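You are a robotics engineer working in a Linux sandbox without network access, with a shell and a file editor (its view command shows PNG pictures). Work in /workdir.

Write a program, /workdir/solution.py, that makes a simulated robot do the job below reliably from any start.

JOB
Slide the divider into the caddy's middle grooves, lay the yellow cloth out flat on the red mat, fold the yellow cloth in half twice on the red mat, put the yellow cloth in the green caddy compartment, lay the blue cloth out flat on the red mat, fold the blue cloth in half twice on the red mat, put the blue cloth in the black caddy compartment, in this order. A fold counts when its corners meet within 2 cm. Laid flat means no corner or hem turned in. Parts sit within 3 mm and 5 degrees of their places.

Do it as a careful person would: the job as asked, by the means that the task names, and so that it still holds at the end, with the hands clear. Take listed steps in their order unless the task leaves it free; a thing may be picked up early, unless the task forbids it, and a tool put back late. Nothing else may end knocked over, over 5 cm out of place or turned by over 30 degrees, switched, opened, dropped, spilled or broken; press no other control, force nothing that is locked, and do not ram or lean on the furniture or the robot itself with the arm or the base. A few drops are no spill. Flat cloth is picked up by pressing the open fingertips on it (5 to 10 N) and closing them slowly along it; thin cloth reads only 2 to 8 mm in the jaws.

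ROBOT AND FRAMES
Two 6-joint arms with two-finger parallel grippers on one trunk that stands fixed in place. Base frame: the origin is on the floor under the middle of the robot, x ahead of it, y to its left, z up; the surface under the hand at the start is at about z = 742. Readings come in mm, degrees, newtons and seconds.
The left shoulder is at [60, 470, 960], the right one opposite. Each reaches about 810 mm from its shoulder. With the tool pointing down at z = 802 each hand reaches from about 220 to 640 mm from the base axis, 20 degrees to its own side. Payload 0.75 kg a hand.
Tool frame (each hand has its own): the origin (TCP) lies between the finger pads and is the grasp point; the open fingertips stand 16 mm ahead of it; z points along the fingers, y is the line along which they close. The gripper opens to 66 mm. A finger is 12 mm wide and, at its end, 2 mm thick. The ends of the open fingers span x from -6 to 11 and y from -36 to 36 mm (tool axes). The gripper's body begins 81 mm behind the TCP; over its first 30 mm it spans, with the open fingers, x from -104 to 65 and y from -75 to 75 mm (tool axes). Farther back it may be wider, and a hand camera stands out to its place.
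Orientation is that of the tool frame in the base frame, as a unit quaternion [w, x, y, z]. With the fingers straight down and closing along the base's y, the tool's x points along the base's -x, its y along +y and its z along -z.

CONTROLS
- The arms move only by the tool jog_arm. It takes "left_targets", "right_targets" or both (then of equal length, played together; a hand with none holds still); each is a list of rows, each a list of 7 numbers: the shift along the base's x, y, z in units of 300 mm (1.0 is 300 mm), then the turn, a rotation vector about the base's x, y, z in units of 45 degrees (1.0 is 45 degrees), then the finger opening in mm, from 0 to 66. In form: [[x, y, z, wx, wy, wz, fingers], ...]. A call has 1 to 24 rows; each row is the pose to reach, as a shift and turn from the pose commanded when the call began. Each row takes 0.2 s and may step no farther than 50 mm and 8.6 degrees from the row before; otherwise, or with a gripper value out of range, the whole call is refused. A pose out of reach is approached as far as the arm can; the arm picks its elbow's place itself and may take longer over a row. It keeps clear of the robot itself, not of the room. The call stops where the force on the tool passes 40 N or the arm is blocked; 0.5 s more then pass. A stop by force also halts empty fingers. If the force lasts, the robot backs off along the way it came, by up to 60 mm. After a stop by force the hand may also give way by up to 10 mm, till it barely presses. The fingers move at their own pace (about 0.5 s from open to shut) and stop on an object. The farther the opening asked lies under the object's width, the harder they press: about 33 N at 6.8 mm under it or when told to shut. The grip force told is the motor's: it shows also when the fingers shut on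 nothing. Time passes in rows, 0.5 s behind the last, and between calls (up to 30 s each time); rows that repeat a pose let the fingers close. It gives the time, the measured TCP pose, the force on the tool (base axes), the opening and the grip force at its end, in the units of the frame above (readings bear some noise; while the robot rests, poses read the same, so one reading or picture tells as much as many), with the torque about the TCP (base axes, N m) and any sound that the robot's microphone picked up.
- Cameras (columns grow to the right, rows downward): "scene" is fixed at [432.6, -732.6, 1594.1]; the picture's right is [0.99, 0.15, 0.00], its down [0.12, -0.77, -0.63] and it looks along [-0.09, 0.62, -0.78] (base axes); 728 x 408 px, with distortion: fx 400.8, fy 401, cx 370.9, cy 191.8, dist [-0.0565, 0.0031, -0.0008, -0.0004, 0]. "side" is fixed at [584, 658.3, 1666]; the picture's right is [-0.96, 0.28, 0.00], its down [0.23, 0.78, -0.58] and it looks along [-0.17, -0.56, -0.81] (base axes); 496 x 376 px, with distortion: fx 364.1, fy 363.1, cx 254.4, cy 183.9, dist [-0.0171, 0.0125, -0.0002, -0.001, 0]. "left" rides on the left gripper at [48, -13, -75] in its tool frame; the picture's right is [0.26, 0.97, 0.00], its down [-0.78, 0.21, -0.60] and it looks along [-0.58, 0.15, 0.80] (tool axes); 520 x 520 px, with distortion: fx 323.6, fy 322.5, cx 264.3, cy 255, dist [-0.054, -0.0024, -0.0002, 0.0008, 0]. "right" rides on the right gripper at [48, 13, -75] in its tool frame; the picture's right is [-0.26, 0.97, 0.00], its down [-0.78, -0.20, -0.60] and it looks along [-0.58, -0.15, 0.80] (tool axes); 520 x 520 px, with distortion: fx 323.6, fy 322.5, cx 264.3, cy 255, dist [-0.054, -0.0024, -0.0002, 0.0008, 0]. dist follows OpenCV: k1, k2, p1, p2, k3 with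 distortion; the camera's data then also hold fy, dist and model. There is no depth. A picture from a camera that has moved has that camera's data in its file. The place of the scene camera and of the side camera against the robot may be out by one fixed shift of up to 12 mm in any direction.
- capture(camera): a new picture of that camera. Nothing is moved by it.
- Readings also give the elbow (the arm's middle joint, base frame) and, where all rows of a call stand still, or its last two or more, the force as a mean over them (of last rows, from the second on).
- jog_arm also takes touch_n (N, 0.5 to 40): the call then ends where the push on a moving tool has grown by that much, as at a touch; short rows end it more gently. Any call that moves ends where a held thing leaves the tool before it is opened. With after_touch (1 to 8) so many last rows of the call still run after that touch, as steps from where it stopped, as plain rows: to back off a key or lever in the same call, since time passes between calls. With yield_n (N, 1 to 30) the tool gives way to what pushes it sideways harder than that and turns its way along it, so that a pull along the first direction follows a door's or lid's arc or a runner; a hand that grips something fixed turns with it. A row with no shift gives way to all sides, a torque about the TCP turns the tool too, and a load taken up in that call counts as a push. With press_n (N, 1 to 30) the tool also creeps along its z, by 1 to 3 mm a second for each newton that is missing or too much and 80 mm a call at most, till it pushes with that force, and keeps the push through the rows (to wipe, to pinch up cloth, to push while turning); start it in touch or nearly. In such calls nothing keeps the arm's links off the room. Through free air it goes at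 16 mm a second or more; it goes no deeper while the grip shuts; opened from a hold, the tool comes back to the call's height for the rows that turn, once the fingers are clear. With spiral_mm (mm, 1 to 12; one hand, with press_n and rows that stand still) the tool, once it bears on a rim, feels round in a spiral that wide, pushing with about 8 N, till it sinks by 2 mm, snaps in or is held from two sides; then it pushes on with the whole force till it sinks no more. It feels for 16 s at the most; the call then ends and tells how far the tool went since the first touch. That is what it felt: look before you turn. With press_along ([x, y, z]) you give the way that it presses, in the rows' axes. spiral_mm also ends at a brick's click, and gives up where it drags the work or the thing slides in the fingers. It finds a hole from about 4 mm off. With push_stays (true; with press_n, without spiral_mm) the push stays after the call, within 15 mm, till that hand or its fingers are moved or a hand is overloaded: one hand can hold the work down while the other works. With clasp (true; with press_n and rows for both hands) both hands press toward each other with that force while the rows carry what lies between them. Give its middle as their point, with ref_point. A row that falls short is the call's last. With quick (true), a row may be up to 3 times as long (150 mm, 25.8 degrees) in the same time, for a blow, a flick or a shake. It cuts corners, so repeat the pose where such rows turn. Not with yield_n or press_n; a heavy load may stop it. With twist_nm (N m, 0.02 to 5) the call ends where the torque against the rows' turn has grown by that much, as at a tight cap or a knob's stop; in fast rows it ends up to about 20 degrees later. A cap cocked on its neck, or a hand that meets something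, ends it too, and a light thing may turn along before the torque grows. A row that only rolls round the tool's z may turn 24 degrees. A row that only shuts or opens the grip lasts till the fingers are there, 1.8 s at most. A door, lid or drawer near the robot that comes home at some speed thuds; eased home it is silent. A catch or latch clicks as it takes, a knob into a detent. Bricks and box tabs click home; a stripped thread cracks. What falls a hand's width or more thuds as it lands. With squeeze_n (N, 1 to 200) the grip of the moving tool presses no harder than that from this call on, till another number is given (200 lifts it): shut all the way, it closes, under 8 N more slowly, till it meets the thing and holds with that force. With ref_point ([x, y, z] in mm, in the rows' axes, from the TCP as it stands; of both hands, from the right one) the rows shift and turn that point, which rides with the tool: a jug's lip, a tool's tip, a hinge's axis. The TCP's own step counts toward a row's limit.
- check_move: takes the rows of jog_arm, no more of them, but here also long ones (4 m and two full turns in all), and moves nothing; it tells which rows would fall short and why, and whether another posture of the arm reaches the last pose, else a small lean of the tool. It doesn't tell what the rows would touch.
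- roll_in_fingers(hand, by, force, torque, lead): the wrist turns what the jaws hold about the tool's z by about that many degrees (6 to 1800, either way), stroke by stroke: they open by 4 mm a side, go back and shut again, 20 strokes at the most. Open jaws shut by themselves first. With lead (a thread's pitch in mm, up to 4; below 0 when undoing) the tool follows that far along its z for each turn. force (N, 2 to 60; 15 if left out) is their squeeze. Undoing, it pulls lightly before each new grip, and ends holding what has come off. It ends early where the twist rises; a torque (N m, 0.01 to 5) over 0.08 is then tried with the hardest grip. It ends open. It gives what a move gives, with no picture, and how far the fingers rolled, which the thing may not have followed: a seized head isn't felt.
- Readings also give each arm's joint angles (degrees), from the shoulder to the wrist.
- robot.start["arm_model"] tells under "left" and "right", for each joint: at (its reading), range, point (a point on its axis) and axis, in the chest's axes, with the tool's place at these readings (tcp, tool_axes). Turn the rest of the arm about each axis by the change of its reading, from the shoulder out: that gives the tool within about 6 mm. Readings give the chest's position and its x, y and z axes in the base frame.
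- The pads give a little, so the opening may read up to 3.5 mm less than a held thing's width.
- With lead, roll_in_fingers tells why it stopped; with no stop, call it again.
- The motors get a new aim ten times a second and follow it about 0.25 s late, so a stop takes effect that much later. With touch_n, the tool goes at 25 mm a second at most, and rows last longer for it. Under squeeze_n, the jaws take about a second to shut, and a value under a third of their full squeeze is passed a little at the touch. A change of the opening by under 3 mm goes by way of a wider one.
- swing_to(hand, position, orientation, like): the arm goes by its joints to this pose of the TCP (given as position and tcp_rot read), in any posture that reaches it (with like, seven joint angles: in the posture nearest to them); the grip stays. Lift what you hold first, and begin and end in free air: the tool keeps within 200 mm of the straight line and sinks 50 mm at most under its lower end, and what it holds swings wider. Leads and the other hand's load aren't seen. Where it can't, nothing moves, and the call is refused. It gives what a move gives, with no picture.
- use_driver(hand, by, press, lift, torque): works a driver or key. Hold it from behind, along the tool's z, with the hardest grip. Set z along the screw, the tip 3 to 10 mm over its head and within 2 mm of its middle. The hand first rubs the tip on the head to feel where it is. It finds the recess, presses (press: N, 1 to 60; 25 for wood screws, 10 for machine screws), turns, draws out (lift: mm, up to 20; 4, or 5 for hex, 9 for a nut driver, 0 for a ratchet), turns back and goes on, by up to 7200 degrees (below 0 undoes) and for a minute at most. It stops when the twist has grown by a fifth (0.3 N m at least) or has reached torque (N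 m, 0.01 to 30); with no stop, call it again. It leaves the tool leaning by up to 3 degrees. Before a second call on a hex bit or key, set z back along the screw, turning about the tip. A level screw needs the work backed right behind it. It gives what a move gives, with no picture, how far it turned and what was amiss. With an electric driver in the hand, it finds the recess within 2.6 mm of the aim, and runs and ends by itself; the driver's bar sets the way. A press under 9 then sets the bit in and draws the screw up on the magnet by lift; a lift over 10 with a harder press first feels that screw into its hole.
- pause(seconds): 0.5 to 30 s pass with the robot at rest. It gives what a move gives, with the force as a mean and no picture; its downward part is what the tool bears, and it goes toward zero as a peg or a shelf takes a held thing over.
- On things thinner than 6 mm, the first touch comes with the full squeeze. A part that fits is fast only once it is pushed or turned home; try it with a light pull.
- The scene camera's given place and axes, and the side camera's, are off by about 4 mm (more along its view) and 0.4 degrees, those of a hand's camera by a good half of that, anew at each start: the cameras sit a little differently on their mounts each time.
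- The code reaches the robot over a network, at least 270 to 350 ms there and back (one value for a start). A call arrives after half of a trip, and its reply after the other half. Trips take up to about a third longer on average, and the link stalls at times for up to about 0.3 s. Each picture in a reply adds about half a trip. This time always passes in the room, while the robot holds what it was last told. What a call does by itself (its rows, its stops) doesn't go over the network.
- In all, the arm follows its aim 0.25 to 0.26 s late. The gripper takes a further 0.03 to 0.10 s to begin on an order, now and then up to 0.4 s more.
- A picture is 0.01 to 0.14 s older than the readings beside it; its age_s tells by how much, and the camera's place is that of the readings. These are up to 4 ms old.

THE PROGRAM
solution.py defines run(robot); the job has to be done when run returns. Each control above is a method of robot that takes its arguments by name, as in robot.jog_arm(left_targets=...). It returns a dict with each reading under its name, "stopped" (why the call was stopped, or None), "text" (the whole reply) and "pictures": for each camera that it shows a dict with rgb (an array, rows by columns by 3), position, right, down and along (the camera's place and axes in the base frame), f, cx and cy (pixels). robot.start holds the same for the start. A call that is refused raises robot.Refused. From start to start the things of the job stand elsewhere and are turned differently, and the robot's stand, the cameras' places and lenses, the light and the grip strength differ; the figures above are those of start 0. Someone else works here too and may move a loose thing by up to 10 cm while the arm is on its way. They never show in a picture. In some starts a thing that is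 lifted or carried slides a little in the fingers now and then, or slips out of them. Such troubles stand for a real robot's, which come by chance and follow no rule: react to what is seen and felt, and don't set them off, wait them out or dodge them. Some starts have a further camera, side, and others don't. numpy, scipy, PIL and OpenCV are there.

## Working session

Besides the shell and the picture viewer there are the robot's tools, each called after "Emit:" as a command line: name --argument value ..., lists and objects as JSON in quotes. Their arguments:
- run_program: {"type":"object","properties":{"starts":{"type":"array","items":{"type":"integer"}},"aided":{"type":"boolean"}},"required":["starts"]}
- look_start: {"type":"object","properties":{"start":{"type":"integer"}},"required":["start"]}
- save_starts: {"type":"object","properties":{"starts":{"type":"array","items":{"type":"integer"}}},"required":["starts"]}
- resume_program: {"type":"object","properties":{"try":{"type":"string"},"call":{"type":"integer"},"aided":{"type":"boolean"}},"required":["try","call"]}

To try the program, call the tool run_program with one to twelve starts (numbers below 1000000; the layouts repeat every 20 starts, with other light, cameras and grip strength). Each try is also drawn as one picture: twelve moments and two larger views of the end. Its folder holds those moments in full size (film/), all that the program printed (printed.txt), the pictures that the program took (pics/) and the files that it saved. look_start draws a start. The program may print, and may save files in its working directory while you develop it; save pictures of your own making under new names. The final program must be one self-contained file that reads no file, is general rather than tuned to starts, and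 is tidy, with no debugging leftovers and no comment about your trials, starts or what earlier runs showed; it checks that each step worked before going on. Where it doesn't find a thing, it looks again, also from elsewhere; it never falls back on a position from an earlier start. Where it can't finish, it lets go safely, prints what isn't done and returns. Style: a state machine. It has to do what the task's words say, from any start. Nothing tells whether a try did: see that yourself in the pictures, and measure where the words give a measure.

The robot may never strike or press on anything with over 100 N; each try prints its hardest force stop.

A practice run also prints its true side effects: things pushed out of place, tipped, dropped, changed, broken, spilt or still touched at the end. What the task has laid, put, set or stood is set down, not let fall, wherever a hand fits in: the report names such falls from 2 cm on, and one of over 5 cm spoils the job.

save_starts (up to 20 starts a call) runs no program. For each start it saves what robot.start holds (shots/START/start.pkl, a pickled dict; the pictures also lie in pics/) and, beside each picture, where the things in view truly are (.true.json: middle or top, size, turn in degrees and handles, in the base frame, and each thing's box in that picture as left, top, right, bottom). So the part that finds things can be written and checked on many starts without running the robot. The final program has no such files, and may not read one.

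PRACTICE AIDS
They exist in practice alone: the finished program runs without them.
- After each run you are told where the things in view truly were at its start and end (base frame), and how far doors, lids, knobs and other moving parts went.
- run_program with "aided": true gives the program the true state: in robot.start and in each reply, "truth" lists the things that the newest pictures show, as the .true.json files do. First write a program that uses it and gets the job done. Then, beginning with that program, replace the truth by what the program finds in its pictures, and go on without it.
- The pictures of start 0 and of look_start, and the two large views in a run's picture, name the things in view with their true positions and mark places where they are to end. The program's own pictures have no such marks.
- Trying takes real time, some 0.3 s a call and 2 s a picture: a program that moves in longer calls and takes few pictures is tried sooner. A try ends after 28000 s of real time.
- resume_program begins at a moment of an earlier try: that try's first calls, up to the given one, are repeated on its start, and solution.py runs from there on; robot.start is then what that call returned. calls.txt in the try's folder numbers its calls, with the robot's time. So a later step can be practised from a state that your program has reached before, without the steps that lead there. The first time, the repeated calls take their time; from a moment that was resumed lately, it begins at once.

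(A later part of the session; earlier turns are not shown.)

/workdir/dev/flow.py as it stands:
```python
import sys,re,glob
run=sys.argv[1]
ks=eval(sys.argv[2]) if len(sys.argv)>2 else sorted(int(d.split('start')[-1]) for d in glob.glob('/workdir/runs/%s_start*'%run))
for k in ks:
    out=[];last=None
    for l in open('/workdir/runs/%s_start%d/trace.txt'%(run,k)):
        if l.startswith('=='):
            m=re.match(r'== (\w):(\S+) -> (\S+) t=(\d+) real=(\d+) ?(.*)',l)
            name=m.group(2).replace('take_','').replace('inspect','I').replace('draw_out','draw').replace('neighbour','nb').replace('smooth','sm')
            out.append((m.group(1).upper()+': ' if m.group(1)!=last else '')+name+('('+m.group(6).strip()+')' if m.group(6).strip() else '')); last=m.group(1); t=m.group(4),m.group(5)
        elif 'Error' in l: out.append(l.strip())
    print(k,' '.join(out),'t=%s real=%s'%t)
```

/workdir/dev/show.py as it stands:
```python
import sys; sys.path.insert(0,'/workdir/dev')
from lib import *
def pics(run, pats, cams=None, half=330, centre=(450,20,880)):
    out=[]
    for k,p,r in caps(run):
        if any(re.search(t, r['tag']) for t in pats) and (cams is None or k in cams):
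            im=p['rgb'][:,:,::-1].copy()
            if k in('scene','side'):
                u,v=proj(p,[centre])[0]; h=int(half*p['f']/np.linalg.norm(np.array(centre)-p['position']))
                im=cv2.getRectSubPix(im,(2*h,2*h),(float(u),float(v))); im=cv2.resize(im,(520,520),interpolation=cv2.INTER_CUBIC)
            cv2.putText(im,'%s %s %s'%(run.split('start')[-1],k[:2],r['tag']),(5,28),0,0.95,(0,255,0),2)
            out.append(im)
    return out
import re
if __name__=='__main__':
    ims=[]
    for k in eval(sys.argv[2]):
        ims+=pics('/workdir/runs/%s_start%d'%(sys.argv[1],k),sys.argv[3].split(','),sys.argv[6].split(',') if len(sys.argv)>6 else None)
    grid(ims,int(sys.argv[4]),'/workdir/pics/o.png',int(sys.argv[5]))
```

Emit:
run_program --starts '[0,1,2,3,4,5,6,7,8,9,10,11]' --aided true

```text
start 0: the program ran to its end; ended at 277 s after 110 calls; force stops 0; side effects: buffing cloth is still touched; picture: runs/013_start0/film.png
truly, at the start (base frame, mm): divider middle [337.0, -197.0, 770.0], turned 7.0 degrees; yellow cloth middle [369.0, 370.0, 761.0]; red mat top [450.0, 50.0, 742.0], turned -90.0 degrees; green caddy compartment top [347.0, -355.0, 747.0], turned -90.0 degrees; blue cloth middle [588.0, 385.0, 757.0]; black caddy compartment top [563.0, -355.0, 747.0], turned -90.0 degrees; slotted rest middle [337.0, -197.0, 749.0], turned 7.0 degrees; wooden caddy middle [455.0, -355.0, 761.0], turned -90.0 degrees
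truly, at the end (base frame, mm): divider middle [337.0, -197.0, 770.0], turned 7.0 degrees; yellow cloth middle [319.0, 74.0, 750.0]; red mat top [450.0, 50.0, 742.0], turned -90.0 degrees; green caddy compartment top [347.0, -355.0, 747.0], turned -90.0 degrees; blue cloth middle [588.0, 386.0, 757.0]; black caddy compartment top [563.0, -355.0, 747.0], turned -90.0 degrees; slotted rest middle [337.0, -197.0, 749.0], turned 7.0 degrees; wooden caddy middle [455.0, -355.0, 761.0], turned -90.0 degrees
yellow True

start 1: the program ran to its end; ended at 275 s after 117 calls; force stops 0; side effects: none; picture: runs/013_start1/film.png
truly, at the start (base frame, mm): divider middle [334.0, -242.0, 770.0], turned 2.0 degrees; yellow cloth middle [319.0, 320.0, 761.0]; red mat top [400.0, 0.0, 742.0], turned -90.0 degrees; green caddy compartment top [297.0, -405.0, 747.0], turned -90.0 degrees; blue cloth middle [538.0, 335.0, 757.0]; black caddy compartment top [513.0, -405.0, 747.0], turned -90.0 degrees; slotted rest middle [334.0, -242.0, 749.0], turned 2.0 degrees
truly, at the end (base frame, mm): divider middle [334.0, -242.0, 770.0], turned 2.0 degrees; yellow cloth middle [330.0, 334.0, 757.0]; red mat top [400.0, 0.0, 742.0], turned -90.0 degrees; green caddy compartment top [297.0, -405.0, 747.0], turned -90.0 degrees; blue cloth middle [365.0, 182.0, 751.0]; black caddy compartment top [513.0, -405.0, 747.0], turned -90.0 degrees; slotted rest middle [334.0, -242.0, 749.0], turned 2.0 degrees
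blue True

start 2: the program ran to its end; ended at 120 s after 83 calls; force stops 0; side effects: buffing cloth is still touched; picture: runs/013_start2/film.png
truly, at the start (base frame, mm): divider middle [328.0, -244.0, 770.0], turned 5.0 degrees; yellow cloth middle [319.0, 320.0, 761.0]; red mat top [400.0, 0.0, 742.0], turned -90.0 degrees; green caddy compartment top [297.0, -405.0, 747.0], turned -90.0 degrees; blue cloth middle [538.0, 335.0, 757.0]; black caddy compartment top [513.0, -405.0, 747.0], turned -90.0 degrees; slotted rest middle [328.0, -244.0, 749.0], turned 5.0 degrees; wooden caddy middle [405.0, -405.0, 761.0], turned -90.0 degrees
truly, at the end (base frame, mm): divider middle [328.0, -244.0, 770.0], turned 5.0 degrees; yellow cloth middle [340.0, 199.0, 748.0]; red mat top [400.0, 0.0, 742.0], turned -90.0 degrees; green caddy compartment top [297.0, -405.0, 747.0], turned -90.0 degrees; blue cloth middle [538.0, 335.0, 757.0]; black caddy compartment top [513.0, -405.0, 747.0], turned -90.0 degrees; slotted rest middle [328.0, -244.0, 749.0], turned 5.0 degrees
yellow False

start 3: the program ran to its end; ended at 279 s after 132 calls; force stops 0; side effects: none; picture: runs/013_start3/film.png
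truly, at the start (base frame, mm): divider middle [308.0, -247.0, 770.0], turned -6.0 degrees; yellow cloth middle [319.0, 320.0, 761.0]; red mat top [400.0, 0.0, 742.0], turned -90.0 degrees; green caddy compartment top [297.0, -405.0, 747.0], turned -90.0 degrees; blue cloth middle [538.0, 335.0, 757.0]; black caddy compartment top [513.0, -405.0, 747.0], turned -90.0 degrees; slotted rest middle [308.0, -247.0, 749.0], turned -6.0 degrees; wooden caddy middle [405.0, -405.0, 761.0], turned -90.0 degrees
truly, at the end (base frame, mm): divider middle [308.0, -247.0, 770.0], turned -6.0 degrees; yellow cloth middle [315.0, 345.0, 761.0]; red mat top [400.0, 0.0, 742.0], turned -90.0 degrees; green caddy compartment top [297.0, -405.0, 747.0], turned -90.0 degrees; blue cloth middle [414.0, 33.0, 747.0]; black caddy compartment top [513.0, -405.0, 747.0], turned -90.0 degrees; slotted rest middle [308.0, -247.0, 749.0], turned -6.0 degrees; wooden caddy middle [405.0, -405.0, 761.0], turned -90.0 degrees
blue True

start 4: the program ran to its end; ended at 338 s after 157 calls; force stops 0; side effects: none; picture: runs/013_start4/film.png
truly, at the start (base frame, mm): divider middle [459.0, -195.0, 770.0], turned 5.0 degrees; yellow cloth middle [369.0, 370.0, 761.0]; red mat top [450.0, 50.0, 742.0], turned -90.0 degrees; green caddy compartment top [347.0, -355.0, 747.0], turned -90.0 degrees; blue cloth middle [588.0, 385.0, 757.0]; black caddy compartment top [563.0, -355.0, 747.0], turned -90.0 degrees; slotted rest middle [459.0, -195.0, 749.0], turned 5.0 degrees; wooden caddy middle [455.0, -355.0, 761.0], turned -90.0 degrees
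truly, at the end (base frame, mm): divider middle [460.0, -198.0, 770.0], turned 5.0 degrees; yellow cloth middle [366.0, -375.0, 766.0]; red mat top [450.0, 50.0, 742.0], turned -90.0 degrees; green caddy compartment top [347.0, -355.0, 747.0], turned -90.0 degrees; blue cloth middle [588.0, 385.0, 757.0]; black caddy compartment top [563.0, -355.0, 747.0], turned -90.0 degrees; wooden caddy middle [455.0, -355.0, 761.0], turned -90.0 degrees; battery tea light middle [320.0, -610.0, 758.0], turned -90.0 degrees; slotted rest middle [459.0, -195.0, 749.0], turned 5.0 degrees; toadstool roof middle [490.0, -665.0, 768.0], turned -90.0 degrees
yellow True

start 5: the program ran to its end; ended at 274 s after 120 calls; force stops 0; side effects: none; picture: runs/013_start5/film.png
truly, at the start (base frame, mm): divider middle [311.0, -255.0, 770.0], turned 1.0 degrees; yellow cloth middle [319.0, 320.0, 761.0]; red mat top [400.0, 0.0, 742.0], turned -90.0 degrees; green caddy compartment top [297.0, -405.0, 747.0], turned -90.0 degrees; blue cloth middle [538.0, 335.0, 757.0]; black caddy compartment top [513.0, -405.0, 747.0], turned -90.0 degrees; slotted rest middle [311.0, -255.0, 749.0], turned 1.0 degrees
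truly, at the end (base frame, mm): divider middle [311.0, -255.0, 770.0], turned 1.0 degrees; yellow cloth middle [312.0, 340.0, 760.0]; red mat top [400.0, 0.0, 742.0], turned -90.0 degrees; green caddy compartment top [297.0, -405.0, 747.0], turned -90.0 degrees; blue cloth middle [497.0, -3.0, 743.0]; black caddy compartment top [513.0, -405.0, 747.0], turned -90.0 degrees; slotted rest middle [311.0, -255.0, 749.0], turned 1.0 degrees; wooden caddy middle [405.0, -405.0, 761.0], turned -90.0 degrees
blue True

start 6: the program ran to its end; ended at 274 s after 123 calls; force stops 0; side effects: none; picture: runs/013_start6/film.png
truly, at the start (base frame, mm): divider middle [385.0, -253.0, 770.0], turned 9.0 degrees; yellow cloth middle [319.0, 320.0, 761.0]; red mat top [400.0, 0.0, 742.0], turned -90.0 degrees; green caddy compartment top [297.0, -405.0, 747.0], turned -90.0 degrees; blue cloth middle [538.0, 335.0, 757.0]; black caddy compartment top [513.0, -405.0, 747.0], turned -90.0 degrees; slotted rest middle [385.0, -253.0, 749.0], turned 9.0 degrees; wooden caddy middle [405.0, -405.0, 761.0], turned -90.0 degrees
truly, at the end (base frame, mm): divider middle [385.0, -253.0, 770.0], turned 9.0 degrees; yellow cloth middle [335.0, -68.0, 752.0]; red mat top [400.0, 0.0, 742.0], turned -90.0 degrees; green caddy compartment top [297.0, -405.0, 747.0], turned -90.0 degrees; blue cloth middle [538.0, 335.0, 757.0]; black caddy compartment top [513.0, -405.0, 747.0], turned -90.0 degrees; slotted rest middle [385.0, -253.0, 749.0], turned 9.0 degrees; wooden caddy middle [405.0, -405.0, 761.0], turned -90.0 degrees
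yellow True

start 7: the program ran to its end; ended at 273 s after 132 calls; force stops 0; side effects: dusting cloth is still touched; picture: runs/013_start7/film.png
truly, at the start (base frame, mm): divider middle [372.0, -252.0, 770.0], turned -2.0 degrees; yellow cloth middle [319.0, 320.0, 761.0]; red mat top [400.0, 0.0, 742.0], turned -90.0 degrees; green caddy compartment top [297.0, -405.0, 747.0], turned -90.0 degrees; blue cloth middle [538.0, 335.0, 757.0]; black caddy compartment top [513.0, -405.0, 747.0], turned -90.0 degrees; slotted rest middle [372.0, -252.0, 749.0], turned -2.0 degrees; wooden caddy middle [405.0, -405.0, 761.0], turned -90.0 degrees
truly, at the end (base frame, mm): divider middle [372.0, -252.0, 770.0], turned -2.0 degrees; yellow cloth middle [319.0, 343.0, 759.0]; red mat top [400.0, 0.0, 742.0], turned -90.0 degrees; green caddy compartment top [297.0, -405.0, 747.0], turned -90.0 degrees; blue cloth middle [347.0, 191.0, 752.0]; black caddy compartment top [513.0, -405.0, 747.0], turned -90.0 degrees; wooden caddy middle [405.0, -405.0, 761.0], turned -90.0 degrees; slotted rest middle [372.0, -252.0, 749.0], turned -2.0 degrees; battery tea light middle [270.0, -660.0, 758.0], turned -90.0 degrees; toadstool roof middle [440.0, -715.0, 768.0], turned -90.0 degrees
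blue True

start 8: the program ran to its end; ended at 278 s after 123 calls; force stops 0; side effects: none; picture: runs/013_start8/film.png
truly, at the start (base frame, mm): divider middle [326.0, -246.0, 770.0], turned -8.0 degrees; yellow cloth middle [319.0, 320.0, 761.0]; red mat top [400.0, 0.0, 742.0], turned -90.0 degrees; green caddy compartment top [297.0, -405.0, 747.0], turned -90.0 degrees; blue cloth middle [538.0, 335.0, 757.0]; black caddy compartment top [513.0, -405.0, 747.0], turned -90.0 degrees; slotted rest middle [326.0, -246.0, 749.0], turned -8.0 degrees; wooden caddy middle [405.0, -405.0, 761.0], turned -90.0 degrees
truly, at the end (base frame, mm): divider middle [326.0, -246.0, 770.0], turned -8.0 degrees; yellow cloth middle [475.0, 19.0, 744.0]; red mat top [400.0, 0.0, 742.0], turned -90.0 degrees; green caddy compartment top [297.0, -405.0, 747.0], turned -90.0 degrees; blue cloth middle [538.0, 335.0, 757.0]; black caddy compartment top [513.0, -405.0, 747.0], turned -90.0 degrees; slotted rest middle [326.0, -246.0, 749.0], turned -8.0 degrees; wooden caddy middle [405.0, -405.0, 761.0], turned -90.0 degrees
yellow True

start 9: the program ran to its end; ended at 301 s after 144 calls; force stops 0; side effects: none; picture: runs/013_start9/film.png
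truly, at the start (base frame, mm): divider middle [356.0, -261.0, 770.0], turned 1.0 degrees; yellow cloth middle [319.0, 320.0, 761.0]; red mat top [400.0, 0.0, 742.0], turned -90.0 degrees; green caddy compartment top [297.0, -405.0, 747.0], turned -90.0 degrees; blue cloth middle [538.0, 335.0, 757.0]; black caddy compartment top [513.0, -405.0, 747.0], turned -90.0 degrees; slotted rest middle [356.0, -261.0, 749.0], turned 1.0 degrees; wooden caddy middle [405.0, -405.0, 761.0], turned -90.0 degrees
truly, at the end (base frame, mm): divider middle [356.0, -261.0, 770.0], turned 1.0 degrees; yellow cloth middle [314.0, 337.0, 761.0]; red mat top [400.0, 0.0, 742.0], turned -90.0 degrees; green caddy compartment top [297.0, -405.0, 747.0], turned -90.0 degrees; blue cloth middle [530.0, -416.0, 767.0]; black caddy compartment top [513.0, -405.0, 747.0], turned -90.0 degrees; wooden caddy middle [405.0, -405.0, 761.0], turned -90.0 degrees; toadstool roof middle [440.0, -715.0, 768.0], turned -90.0 degrees; slotted rest middle [356.0, -261.0, 749.0], turned 1.0 degrees; battery tea light middle [270.0, -660.0, 758.0], turned -90.0 degrees; house wall middle [270.0, -755.0, 771.0], turned -90.0 degrees
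blue True

start 10: the program ran to its end; ended at 282 s after 119 calls; force stops 0; side effects: none; picture: runs/013_start10/film.png
truly, at the start (base frame, mm): divider middle [356.0, -254.0, 770.0], turned -8.0 degrees; yellow cloth middle [319.0, 320.0, 761.0]; red mat top [400.0, 0.0, 742.0], turned -90.0 degrees; green caddy compartment top [297.0, -405.0, 747.0], turned -90.0 degrees; blue cloth middle [538.0, 335.0, 757.0]; black caddy compartment top [513.0, -405.0, 747.0], turned -90.0 degrees; slotted rest middle [356.0, -254.0, 749.0], turned -8.0 degrees; wooden caddy middle [405.0, -405.0, 761.0], turned -90.0 degrees
truly, at the end (base frame, mm): divider middle [356.0, -254.0, 770.0], turned -8.0 degrees; yellow cloth middle [526.0, -16.0, 751.0]; red mat top [400.0, 0.0, 742.0], turned -90.0 degrees; green caddy compartment top [297.0, -405.0, 747.0], turned -90.0 degrees; blue cloth middle [538.0, 335.0, 757.0]; black caddy compartment top [513.0, -405.0, 747.0], turned -90.0 degrees; slotted rest middle [356.0, -254.0, 749.0], turned -8.0 degrees; wooden caddy middle [405.0, -405.0, 761.0], turned -90.0 degrees
yellow True

start 11: the program ran to its end; ended at 339 s after 158 calls; force stops 0; side effects: none; picture: runs/013_start11/film.png
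truly, at the start (base frame, mm): divider middle [333.0, -190.0, 770.0], turned 1.0 degrees; yellow cloth middle [369.0, 370.0, 761.0]; red mat top [450.0, 50.0, 742.0], turned -90.0 degrees; green caddy compartment top [347.0, -355.0, 747.0], turned -90.0 degrees; blue cloth middle [588.0, 385.0, 757.0]; black caddy compartment top [563.0, -355.0, 747.0], turned -90.0 degrees; slotted rest middle [333.0, -190.0, 749.0], turned 1.0 degrees; wooden caddy middle [455.0, -355.0, 761.0], turned -90.0 degrees
truly, at the end (base frame, mm): divider middle [327.0, -211.0, 770.0], turned -4.0 degrees; yellow cloth middle [369.0, 370.0, 761.0]; red mat top [450.0, 50.0, 742.0], turned -90.0 degrees; green caddy compartment top [347.0, -355.0, 747.0], turned -90.0 degrees; blue cloth middle [554.0, -354.0, 755.0]; black caddy compartment top [563.0, -355.0, 747.0], turned -90.0 degrees; wooden caddy middle [455.0, -355.0, 761.0], turned -90.0 degrees; toadstool roof middle [490.0, -665.0, 768.0], turned -90.0 degrees; battery tea light middle [320.0, -610.0, 758.0], turned -90.0 degrees; slotted rest middle [328.0, -208.0, 749.0], turned -4.0 degrees; house wall middle [320.0, -705.0, 771.0], turned -90.0 degrees
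blue True
```

```bash
cd /workdir; python3 dev/flow.py 013; for k in 0 1 2 3 4 5 6 7 8 9 10 11; do echo -n "$k: "; grep variant runs/013_start$k/trace.txt | tr -d "' " | cut -c8-130; grep PINCH runs/013_start$k/trace.txt | awk '{printf "%s:%s ", substr($2,3), substr($3,1,1)}' | sed 's/take_//g'; echo; done; grep MOVE runs/013_start*/trace.txt | cut -c1-220
```

```text
0 Y: I1(24k [153 184 175 145] m59 r27) any1 draw1 tail1 nb1 I2(57k [211 178 243 344] m39 r44) any2 draw2 tail2 nb2 t=277 real=1195
1 B: I1(27k [170 141 124 198] m22 r32) any1 draw1 tail1 tail2 tail3 tail4 t=275 real=1753
2 Y: I1(25k [158 184 181 148] m60 r27) any1 draw1 tail1 tail2 tail3 tail4 tail5 tail6 tail7 tail8 t=119 real=566
3 B: I1(27k [172 143 122 196] m24 r33) any1 draw1 tail1 nb1 I2(77k [334 286 233 261] m33 r42) sm1 I3(79k [295 266 298 275] m9 r6) unroll1 I4(88k [296 298 298 298] m9 r6) fold_once1 check_once1(44.6k [133 300 145 300] b[3 9 2 5]) fold_twice1 I5(38k [152 247 131 234] m13 r41) t=278 real=1099
4 Y: I1(25k [211 162 112 149] m19 r24) any1 draw1 tail1 nb1 I2(80k [296 299 271 273] m12 r9) sm1 I3(80k [299 268 297 268] m3 r6) unroll1 I4(82k [310 281 277 274] m16 r20) pull1 I5(86k [295 290 297 292] m6 r7) fold_once1 check_once1(43.3k [144 290 145 282] b[ 9 10  6 10]) fold_twice1 check_twice1(25.1k [156 119 151 171] b[16  3 23 52]) stow1 check_stowed1 t=338 real=1251
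5 B: I1(27k [178 142 125 193] m25 r29) any1 draw1 tail1 nb1 draw2 tail2 nb2 I2(72k [329 269 227 256] m29 r43) sm1 I3(75k [296 250 293 267] m12 r8) unroll1 I4(86k [295 294 295 293] m13 r9) t=270 real=1120
6 Y: I1(25k [238 156 105 165] m30 r26) any1 draw1 tail1 tail2 nb1 draw2 tail3 nb2 draw3 tail4 nb3 draw4 tail5 t=274 real=1281
7 B: I1(27k [175 132 133 212] m28 r26) any1 draw1 tail1 tail2 tail3 tail4 I2(32k [148 146 184 398] m78 r41) any2 draw2 t=273 real=1157
8 Y: I1(25k [161 195 182 145] m63 r27) any1 draw1 tail1 I2(29k [310 180 137 116] m22 r43) any2 draw2 tail2 nb1 nb2 t=278 real=1121
9 B: I1(27k [177 141 127 195] m26 r30) any1 draw1 tail1 nb1 I2(78k [300 275 287 266] m19 r15) sm1 I3(80k [299 271 297 273] m7 r5) unroll1 I4(87k [297 301 298 287] m5 r4) fold_once1 check_once1(43.2k [127 292 144 298] b[10  7  4  7]) fold_twice1 check_twice1(25.5k [117 156 152 163] b[ 9  9 28 37]) stow1 check_stowed1 t=300 real=1182
10 Y: I1(25k [162 195 176 143] m60 r26) any1 draw1 tail1 nb1 draw2 tail2 nb2 draw3 tail3 nb3 draw4 tail4 nb4 t=282 real=1367
11 B: I1(26k [174 133 132 208] m28 r26) any1 draw1 tail1 nb1 I2(73k [295 267 268 253] m7 r9) sm1 I3(81k [294 274 297 273] m5 r11) unroll1 I4(88k [294 298 298 296] m4 r3) fold_once1 check_once1(44.5k [141 295 145 298] b[2 5 4 5]) fold_twice1 check_twice1(22.0k [140 152 146 138] b[12 21  7 11]) stow1 check_stowed1 t=339 real=1297
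0: yellow{stepwise:True,offset:0,stretch:10,end:345,bite:22,tilt:8,leans:(20,38),travel:195,side:0,way:90,comb:True}
any1:T tail1:T neighbour1:T any2:T tail2:T neighbour2:F neighbour2:F neighbour2:F 
1: blue{stepwise:True,offset:0,stretch:10,end:345,bite:22,tilt:8,leans:(25,25),travel:195,side:0,way:90,comb:False}
any1:T tail1:F tail1:F tail1:F tail2:F tail2:F tail2:F tail3:F tail3:F tail3:F 
2: yellow{stepwise:False,offset:0,stretch:16,end:345,bite:22,tilt:8,leans:(15,45),travel:195,side:0,way:90,comb:False}
any1:T 
3: blue{stepwise:False,offset:0,stretch:16,end:345,bite:32,tilt:8,leans:(20,38),travel:195,side:0,way:90,comb:True}
any1:T tail1:T neighbour1:T smooth1:T fold_once1:T fold_twice1:F fold_twice1:F fold_twice1:F 
4: yellow{stepwise:True,offset:0,stretch:10,end:345,bite:32,tilt:8,leans:(25,25),travel:195,side:0,way:90,comb:True}
any1:T tail1:T neighbour1:T smooth1:T fold_once1:T fold_twice1:T stow1:T 
5: blue{stepwise:True,offset:14,stretch:10,end:345,bite:32,tilt:8,leans:(15,45),travel:195,side:0,way:90,comb:False}
any1:T tail1:F tail1:F tail1:T tail2:T neighbour2:T smooth1:T 
6: yellow{stepwise:False,offset:0,stretch:16,end:345,bite:22,tilt:5,leans:(20,38),travel:195,side:0,way:90,comb:False}
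any1:T tail1:F tail1:F tail1:F tail2:T tail3:T tail4:T 
7: blue{stepwise:False,offset:0,stretch:16,end:345,bite:22,tilt:5,leans:(25,25),travel:195,side:0,way:90,comb:True}
any1:T tail1:F tail1:F tail1:F tail2:F tail2:F tail2:F tail3:F tail3:F tail3:F any2:T 
8: yellow{stepwise:True,offset:0,stretch:10,end:345,bite:22,tilt:5,leans:(15,45),travel:195,side:0,way:90,comb:True}
any1:T any2:T tail2:T neighbour1:F neighbour1:F neighbour1:F neighbour2:F neighbour2:F neighbour2:T 
9: blue{stepwise:True,offset:0,stretch:10,end:345,bite:32,tilt:5,leans:(20,38),travel:195,side:0,way:90,comb:False}
any1:T tail1:T neighbour1:T smooth1:T fold_once1:T fold_twice1:T stow1:T 
10: yellow{stepwise:False,offset:14,stretch:16,end:345,bite:32,tilt:5,leans:(25,25),travel:195,side:0,way:90,comb:False}
any1:T tail1:T tail2:T tail3:T tail4:T neighbour4:T 
11: blue{stepwise:False,offset:0,stretch:16,end:345,bite:32,tilt:5,leans:(15,45),travel:195,side:0,way:90,comb:True}
any1:T tail1:T neighbour1:T smooth1:T fold_once1:T fold_twice1:F fold_twice1:F fold_twice1:T stow1:T 
```

```bash
cd /workdir; grep -E "take_tail1" runs/013_start1/trace.txt | cut -c1-200 | head -24; echo; grep -E "take_tail1" runs/013_start7/trace.txt | cut -c1-200 | head -14; cd dev; python3 charts.py 013 "[1,2,5,6,7,8]" "take_tail1,take_tail2" 6 0.62
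```

```text
#37 b:take_tail1 see t=73.8 n9   | r tip[ 392.   -53.7 1007.5] aim[ 394.9  -48.9 1009.9] yaw89 lean[2. 3.] F[-6. -8. -4.] o65.9 g0
#41 b:take_tail1 take t=79.0 n10   | r tip[427.9  66.4 864.8] aim[428.1  68.4 867.8] yaw26 lean[19.  8.] F[ -6. -10.   0.] o47.9 g0
#43 b:take_tail1 take.pinch.pinch.touch_down t=81.8 n3   | r tip[426.   71.9 769.8] aim[427.9  68.5 762.9] yaw26 lean[19.  9.] F[ 0. -1.  2.] o47.9 g0
#44 b:take_tail1 take.pinch.pinch.touch_down t=83.3 n3   | r tip[427.1  66.9 745.3] aim[429.1  66.2 743.9] yaw26 lean[18.  9.] F[ -7. -10.   9.] o48.0 g0
#45 b:take_tail1 take.pinch.pinch t=87.3 n14   | r tip[435.1  65.3 745.5] aim[427.1  66.9 745.3] yaw26 lean[18. 10.] F[-6. -9.  9.] o0.0 g20
PINCH b:take_tail1 False [('right', 0.0, 20.2)]
#46 b:take_tail1 take.unpinch t=94.7 n8   | r tip[429.5  73.1 746. ] aim[435.1  65.3 745.5] yaw27 lean[18. 11.] F[-2. -0.  8.] o47.3 g0
#47 b:take_tail1 take.unpinch t=95.9 n2   | r tip[426.3  60.7 764.4] aim[429.7  73.  795.8] yaw26 lean[17.  7.] F[ 2.  4. -3.] o47.8 g0
#48 b:take_tail1 take t=97.3 n3   | r tip[431.8  68.1 865.9] aim[428.   68.5 867.8] yaw26 lean[18. 10.] F[-0.  0. -3.] o47.8 g0
#50 b:take_tail1 take.pinch.pinch.touch_down t=100.4 n3   | r tip[432.9  70.5 784.7] aim[429.2  66.9 762.9] yaw27 lean[19.  9.] F[1. 2. 2.] o47.8 g0
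#51 b:take_tail1 take.pinch.pinch.touch_down t=102.0 n4   | r tip[428.2  62.5 746.4] aim[426.5  64.5 743.9] yaw27 lean[18.  6.] F[1. 0. 3.] o47.7 g0
#52 b:take_tail1 take.pinch.pinch t=110.8 n14   | r tip[424.7  69.7 745.3] aim[428.2  62.5 746.4] yaw27 lean[19.  7.] F[-2. -3.  8.] o0.0 g4
PINCH b:take_tail1 False [('right', 0.0, 4.2)]
#53 b:take_tail1 take.unpinch t=114.4 n8   | r tip[433.7  61.5 746.4] aim[424.7  69.7 745.3] yaw27 lean[19.  6.] F[4. 4. 8.] o47.7 g0
#54 b:take_tail1 take.unpinch t=115.6 n2   | r tip[422.9  56.9 767.3] aim[433.9  61.4 796.2] yaw27 lean[17.  4.] F[-1.  0. -3.] o48.5 g0
#55 b:take_tail1 take t=117.1 n3   | r tip[427.2  73.  869.5] aim[429.3  66.9 867.8] yaw27 lean[17. 10.] F[ 0. -1. -3.] o48.5 g0
#57 b:take_tail1 take.pinch.pinch.touch_down t=119.9 n3   | r tip[431.1  68.8 785.9] aim[424.7  70.3 762.9] yaw20 lean[21. 11.] F[2. 0. 2.] o48.5 g0
#58 b:take_tail1 take.pinch.pinch.touch_down t=122.1 n4   | r tip[422.6  70.  745.9] aim[420.   71.5 743.9] yaw20 lean[20.  9.] F[ -6. -13.   8.] o48.2 g1
#59 b:take_tail1 take.pinch.pinch t=130.9 n14   | r tip[426.   68.8 745.4] aim[422.6  70.  745.9] yaw19 lean[20.  9.] F[-3. -8.  9.] o6.8 g3
#60 b:take_tail1 take.pinch.pinch t=132.5 n3   | r tip[425.1  71.1 745.3] aim[426.   68.8 745.4] yaw20 lean[20.  9.] F[ 3.  4. 10.] o0.1 g20
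PINCH b:take_tail1 False [('right', 0.1, 20.3)]
#61 b:take_tail1 take.unpinch t=139.7 n8   | r tip[417.4  80.7 746.7] aim[425.1  71.1 745.3] yaw20 lean[20. 10.] F[1. 2. 7.] o47.4 g0
#62 b:take_tail1 take.unpinch t=141.0 n2   | r tip[413.6  67.5 766.1] aim[417.6  80.7 796.6] yaw20 lean[18.  8.] F[ 5.  9. -4.] o47.9 g0
== b:take_tail1 -> take_tail t=141 real=977 

#38 b:take_tail1 see t=64.6 n8   | r tip[ 392.9  -61.5 1004.5] aim[ 394.3  -55.9 1009.3] yaw89 lean[2. 3.] F[-7. -8. -5.] o66.0 g0
#42 b:take_tail1 take t=70.1 n10   | r tip[437.4  29.1 867.2] aim[435.2  29.9 867.4] yaw24 lean[14.  5.] F[ 0. -0.  1.] o51.9 g0
#44 b:take_tail1 take.pinch.pinch.touch_down t=73.1 n3   | r tip[432.5  30.4 767. ] aim[435.2  29.2 762.3] yaw24 lean[12.  5.] F[1. 0. 3.] o51.9 g0
#45 b:take_tail1 take.pinch.pinch.touch_down t=74.5 n3   | r tip[432.2  30.6 745.2] aim[437.1  28.7 743.4] yaw24 lean[12.  5.] F[-10. -12.   8.] o51.7 g0
#46 b:take_tail1 take.pinch.pinch t=78.1 n8   | r tip[437.4  32.  745.3] aim[432.2  30.6 745.2] yaw24 lean[12.  5.] F[-1. -1.  9.] o0.1 g19
PINCH b:take_tail1 False [('right', 0.1, 19.4)]
#47 b:take_tail1 take.unpinch t=81.2 n8   | r tip[437.3  34.  745.1] aim[437.4  32.  745.3] yaw24 lean[12.  6.] F[ 2.  6. 10.] o52.5 g0
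#48 b:take_tail1 take.unpinch t=82.4 n2   | r tip[430.3  23.5 763.6] aim[437.4  33.5 794.4] yaw24 lean[10.  3.] F[-1. -0. -3.] o52.5 g0
#49 b:take_tail1 take t=83.9 n3   | r tip[438.8  34.3 867.9] aim[435.1  29.5 867.4] yaw24 lean[13.  7.] F[ 0.  1. -3.] o52.5 g0
#51 b:take_tail1 take.pinch.pinch.touch_down t=87.0 n3   | r tip[440.2  39.4 784.4] aim[435.2  38.7 762.4] yaw15 lean[19.  4.] F[-2. -5.  2.] o52.5 g0
#52 b:take_tail1 take.pinch.pinch.touch_down t=88.6 n4   | r tip[433.   34.2 747.1] aim[431.9  38.2 743.4] yaw15 lean[18.  1.] F[ -9. -14.   7.] o51.9 g0
#53 b:take_tail1 take.pinch.pinch t=91.9 n8   | r tip[429.1  42.  745.6] aim[433.   34.2 747.1] yaw15 lean[18.  2.] F[ -9. -13.  11.] o0.0 g19
PINCH b:take_tail1 False [('right', 0.0, 18.9)]
#54 b:take_tail1 take.unpinch t=94.7 n8   | r tip[437.3  35.6 747.1] aim[429.1  42.  745.6] yaw14 lean[18.  2.] F[2. 1. 6.] o51.9 g0
```

View /workdir/pics/o.png

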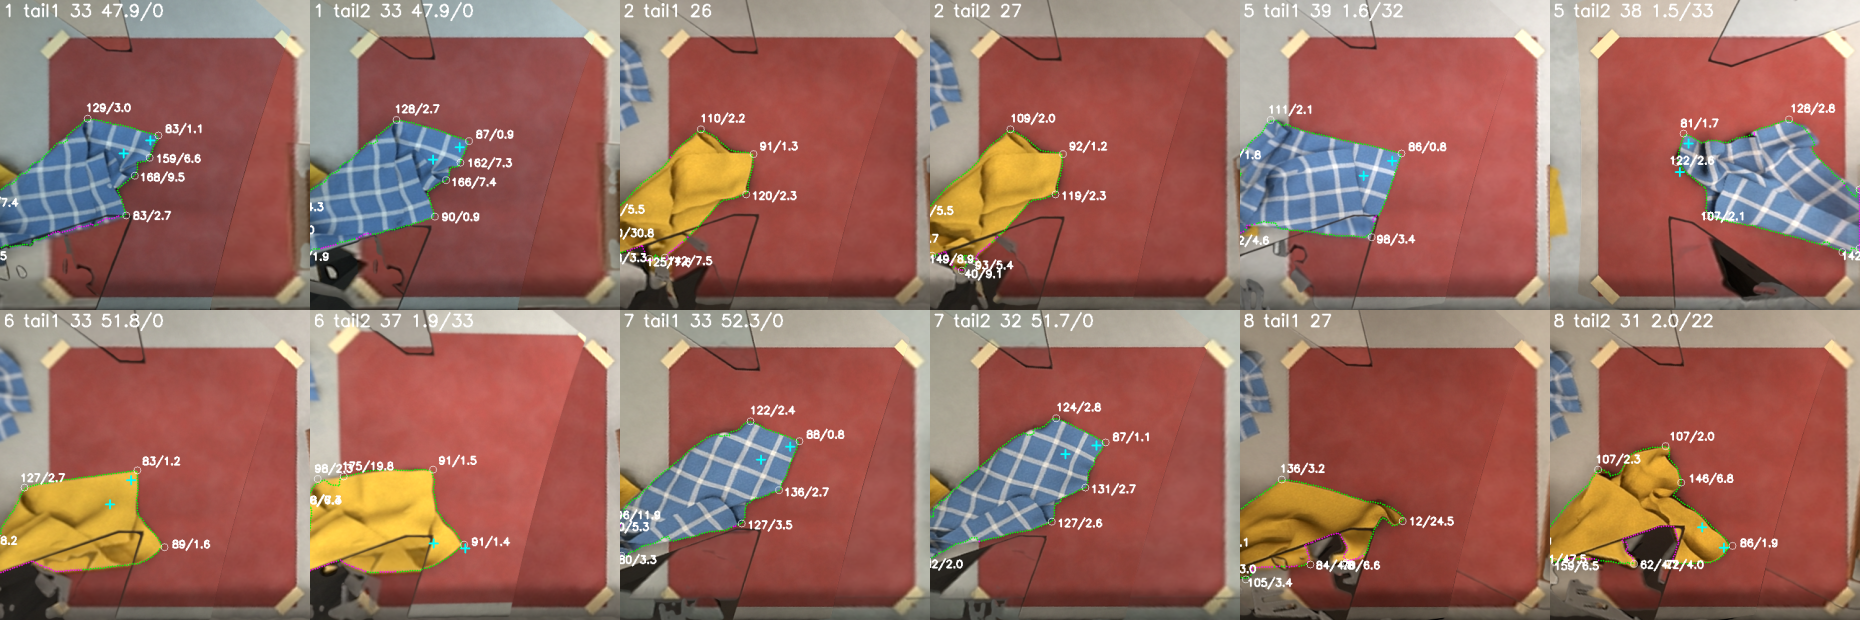

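```bash
cd /workdir; for r in 012 013; do for k in 0 1 2 3 4 5 6 7 8 9 10 11; do echo -n "$r $k "; grep -E "take_tail1 take.pinch(.pinch)? t" runs/${r}_start$k/trace.txt | head -1| cut -d'|' -f2 | cut -c1-140; echo; done; done | grep -v '^$'; grep -h calibrated -A2 runs/01[23]_start7/trace.txt | cut -c1-250; grep -E "take_tail1" runs/013_start2/trace.txt | cut -c1-200
```

```text
012 0  r tip[371.4 102.2 745.5] aim[366.6  99.2 745.5] yaw79 lean[ 4. 22.] F[ -8. -12.  10.] o2.0 g33
012 1  r tip[450.3  76.6 746.8] aim[444.4  76.4 747.1] yaw13 lean[33.  8.] F[ -7. -11.  11.] o3.1 g4
012 2  r tip[391.3 121.1 748. ] aim[389.8 114.  749.2] yaw50 lean[19. 22.] F[-7. -9. 11.] o1.8 g33
012 3  r tip[368.7  91.3 745.4] aim[367.4  86.3 745.9] yaw48 lean[ 9. 10.] F[-2. -2. 11.] o1.0 g33
012 4  r tip[361.7 131.6 746.9] aim[363.7 124.4 746.8] yaw39 lean[22. 18.] F[-6. -8. 10.] o2.8 g3
012 5  r tip[356.   59.1 744.6] aim[354.7  54.8 745.9] yaw37 lean[9. 7.] F[-6. -7. 10.] o3.8 g4
012 6  r tip[320.4  66.5 742.3] aim[320.5  59.2 742.6] yaw-2 lean[8. 1.] F[-3. -4.  9.] o3.8 g5
012 7  r tip[383.8  87.1 746.3] aim[379.3  86.5 746.1] yaw21 lean[20.  7.] F[ -8. -13.  10.] o1.7 g24
012 8  r tip[325.9  61.3 744.5] aim[326.7  59.  744.8] yaw64 lean[3. 7.] F[ -4. -10.   9.] o3.8 g4
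012 9  r tip[420.4 138.1 747.5] aim[414.8 131.4 748.4] yaw45 lean[27. 28.] F[ -7. -11.  10.] o2.3 g8
012 10  r tip[369.6  78.4 744.9] aim[363.5  76.3 744.9] yaw19 lean[13.  4.] F[ -6. -14.   9.] o1.9 g25
012 11  r tip[307.4 100.4 746.9] aim[307.4  92.5 747.2] yaw126 lean[-14.  23.] F[-2. -6. 10.] o2.1 g10
013 0  r tip[399.1  96.6 746.4] aim[393.6  95.9 746.8] yaw28 lean[26. 15.] F[-3. -6. 10.] o2.3 g14
013 1  r tip[435.1  65.3 745.5] aim[427.1  66.9 745.3] yaw26 lean[18. 10.] F[-6. -9.  9.] o0.0 g20
013 2 
013 3  r tip[323.2  75.6 745. ] aim[320.4  73.1 744.8] yaw9 lean[5. 1.] F[ 2.  6. 10.] o1.7 g32
013 4  r tip[285.4  83.7 744.1] aim[289.4  80.8 744.5] yaw120 lean[-2.  4.] F[2. 4. 9.] o4.6 g4
013 5  r tip[387.6  46.2 745.1] aim[381.4  47.  745.2] yaw28 lean[13.  7.] F[1. 2. 9.] o0.0 g4
013 6  r tip[389.4  74.6 743.9] aim[380.5  73.8 743.9] yaw48 lean[10. 12.] F[ -6. -12.  10.] o0.1 g25
013 7  r tip[437.4  32.  745.3] aim[432.2  30.6 745.2] yaw24 lean[12.  5.] F[-1. -1.  9.] o0.1 g19
013 8 
013 9  r tip[327.   60.8 744.4] aim[322.3  60.3 744.2] yaw14 lean[6. 2.] F[ 1.  2. 10.] o4.9 g4
013 10  r tip[370.6  89.3 745.4] aim[372.9  84.6 745. ] yaw55 lean[ 8. 12.] F[ -6. -11.  10.] o3.0 g33
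013 11  r tip[305.4 101.8 745.3] aim[296.1 103.4 745.6] yaw56 lean[ 9. 13.] F[-2. -8.  9.] o5.8 g4
calibrated [394.4   4.4] [  0.    0.4  -0.6   0.1  -1.3   4.5 -14.1   4.6   0.5   1.8   0.3  -0.5   0.    0.1   0. ] [ 0.9  0.1 -0.  -3.3 -0.9  2.5 -8.1  8.5  0.2 -0.1 -0.6 -3.2 -0.  -0.   0. ] {'scene': array([ 1.6,  3.6,  2. , -0.1,  0. ,  0.1]), '
variant blue {'release': 1, 'offset': 11, 'trials': ('Sb', 'Pc')}
#18 b:inspect1 see t=21.7 n10   | l tip[ 397.4  211.3 1028.1] aim[ 404.6  209.5 1024.8] yaw-127 lean[-2. -1.] F[-7.  4. -2.] o66.0 g0 | r tip[ 397.2 -202.1 1025.9] aim[ 403.9 -201.  1024.3] yaw126 lean[-2.  0.] F[-8. -5. -4.] o66.0 g0
--
calibrated [394.4   4.4] [  0.2   0.3  -0.6   0.1  -1.3   4.6 -15.    3.5   0.3   1.7   0.9  -0.6  -0.    0.1   0. ] [ 0.9  0.1  0.  -3.3 -0.9  2.5 -8.3  8.8  0.1 -0.1 -0.7 -3.2 -0.  -0.   0. ] {'scene': array([ 1.6,  3.6,  2. , -0.1,  0. ,  0.1]), '
variant blue {'stepwise': False, 'offset': 0, 'stretch': 16, 'end': 345, 'bite': 22, 'tilt': 5, 'leans': (25, 25), 'travel': 195, 'side': 0, 'way': 90, 'comb': True}
#18 b:inspect1 see t=21.1 n10   | l tip[ 397.8  210.1 1028.2] aim[ 404.6  209.5 1024.8] yaw-126 lean[-1. -0.] F[-7.  5. -3.] o66.0 g0 | r tip[ 398.3 -202.  1025.7] aim[ 403.9 -201.  1024.3] yaw126 lean[-2.  0.] F[-8. -5. -4.] o66.0 g0
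#36 y:take_tail1 see t=60.2 n8   | r tip[ 387.5  -66.6 1005.5] aim[ 388.9  -58.6 1009.9] yaw89 lean[3. 4.] F[-7. -8. -3.] o66.1 g0
#40 y:take_tail1 take t=64.7 n5   | r tip[377.   77.4 867.1] aim[377.1  78.7 868. ] yaw83 lean[ 3. 18.] F[-4. -7. -0.] o48.2 g0
== y:take_tail1 -> take_tail t=65 real=271 
```

```bash
cd /workdir/dev; python3 show.py 013 "[1,7,6]" "take_tail1 take" 5 390 right
```

```text
(no output)
```

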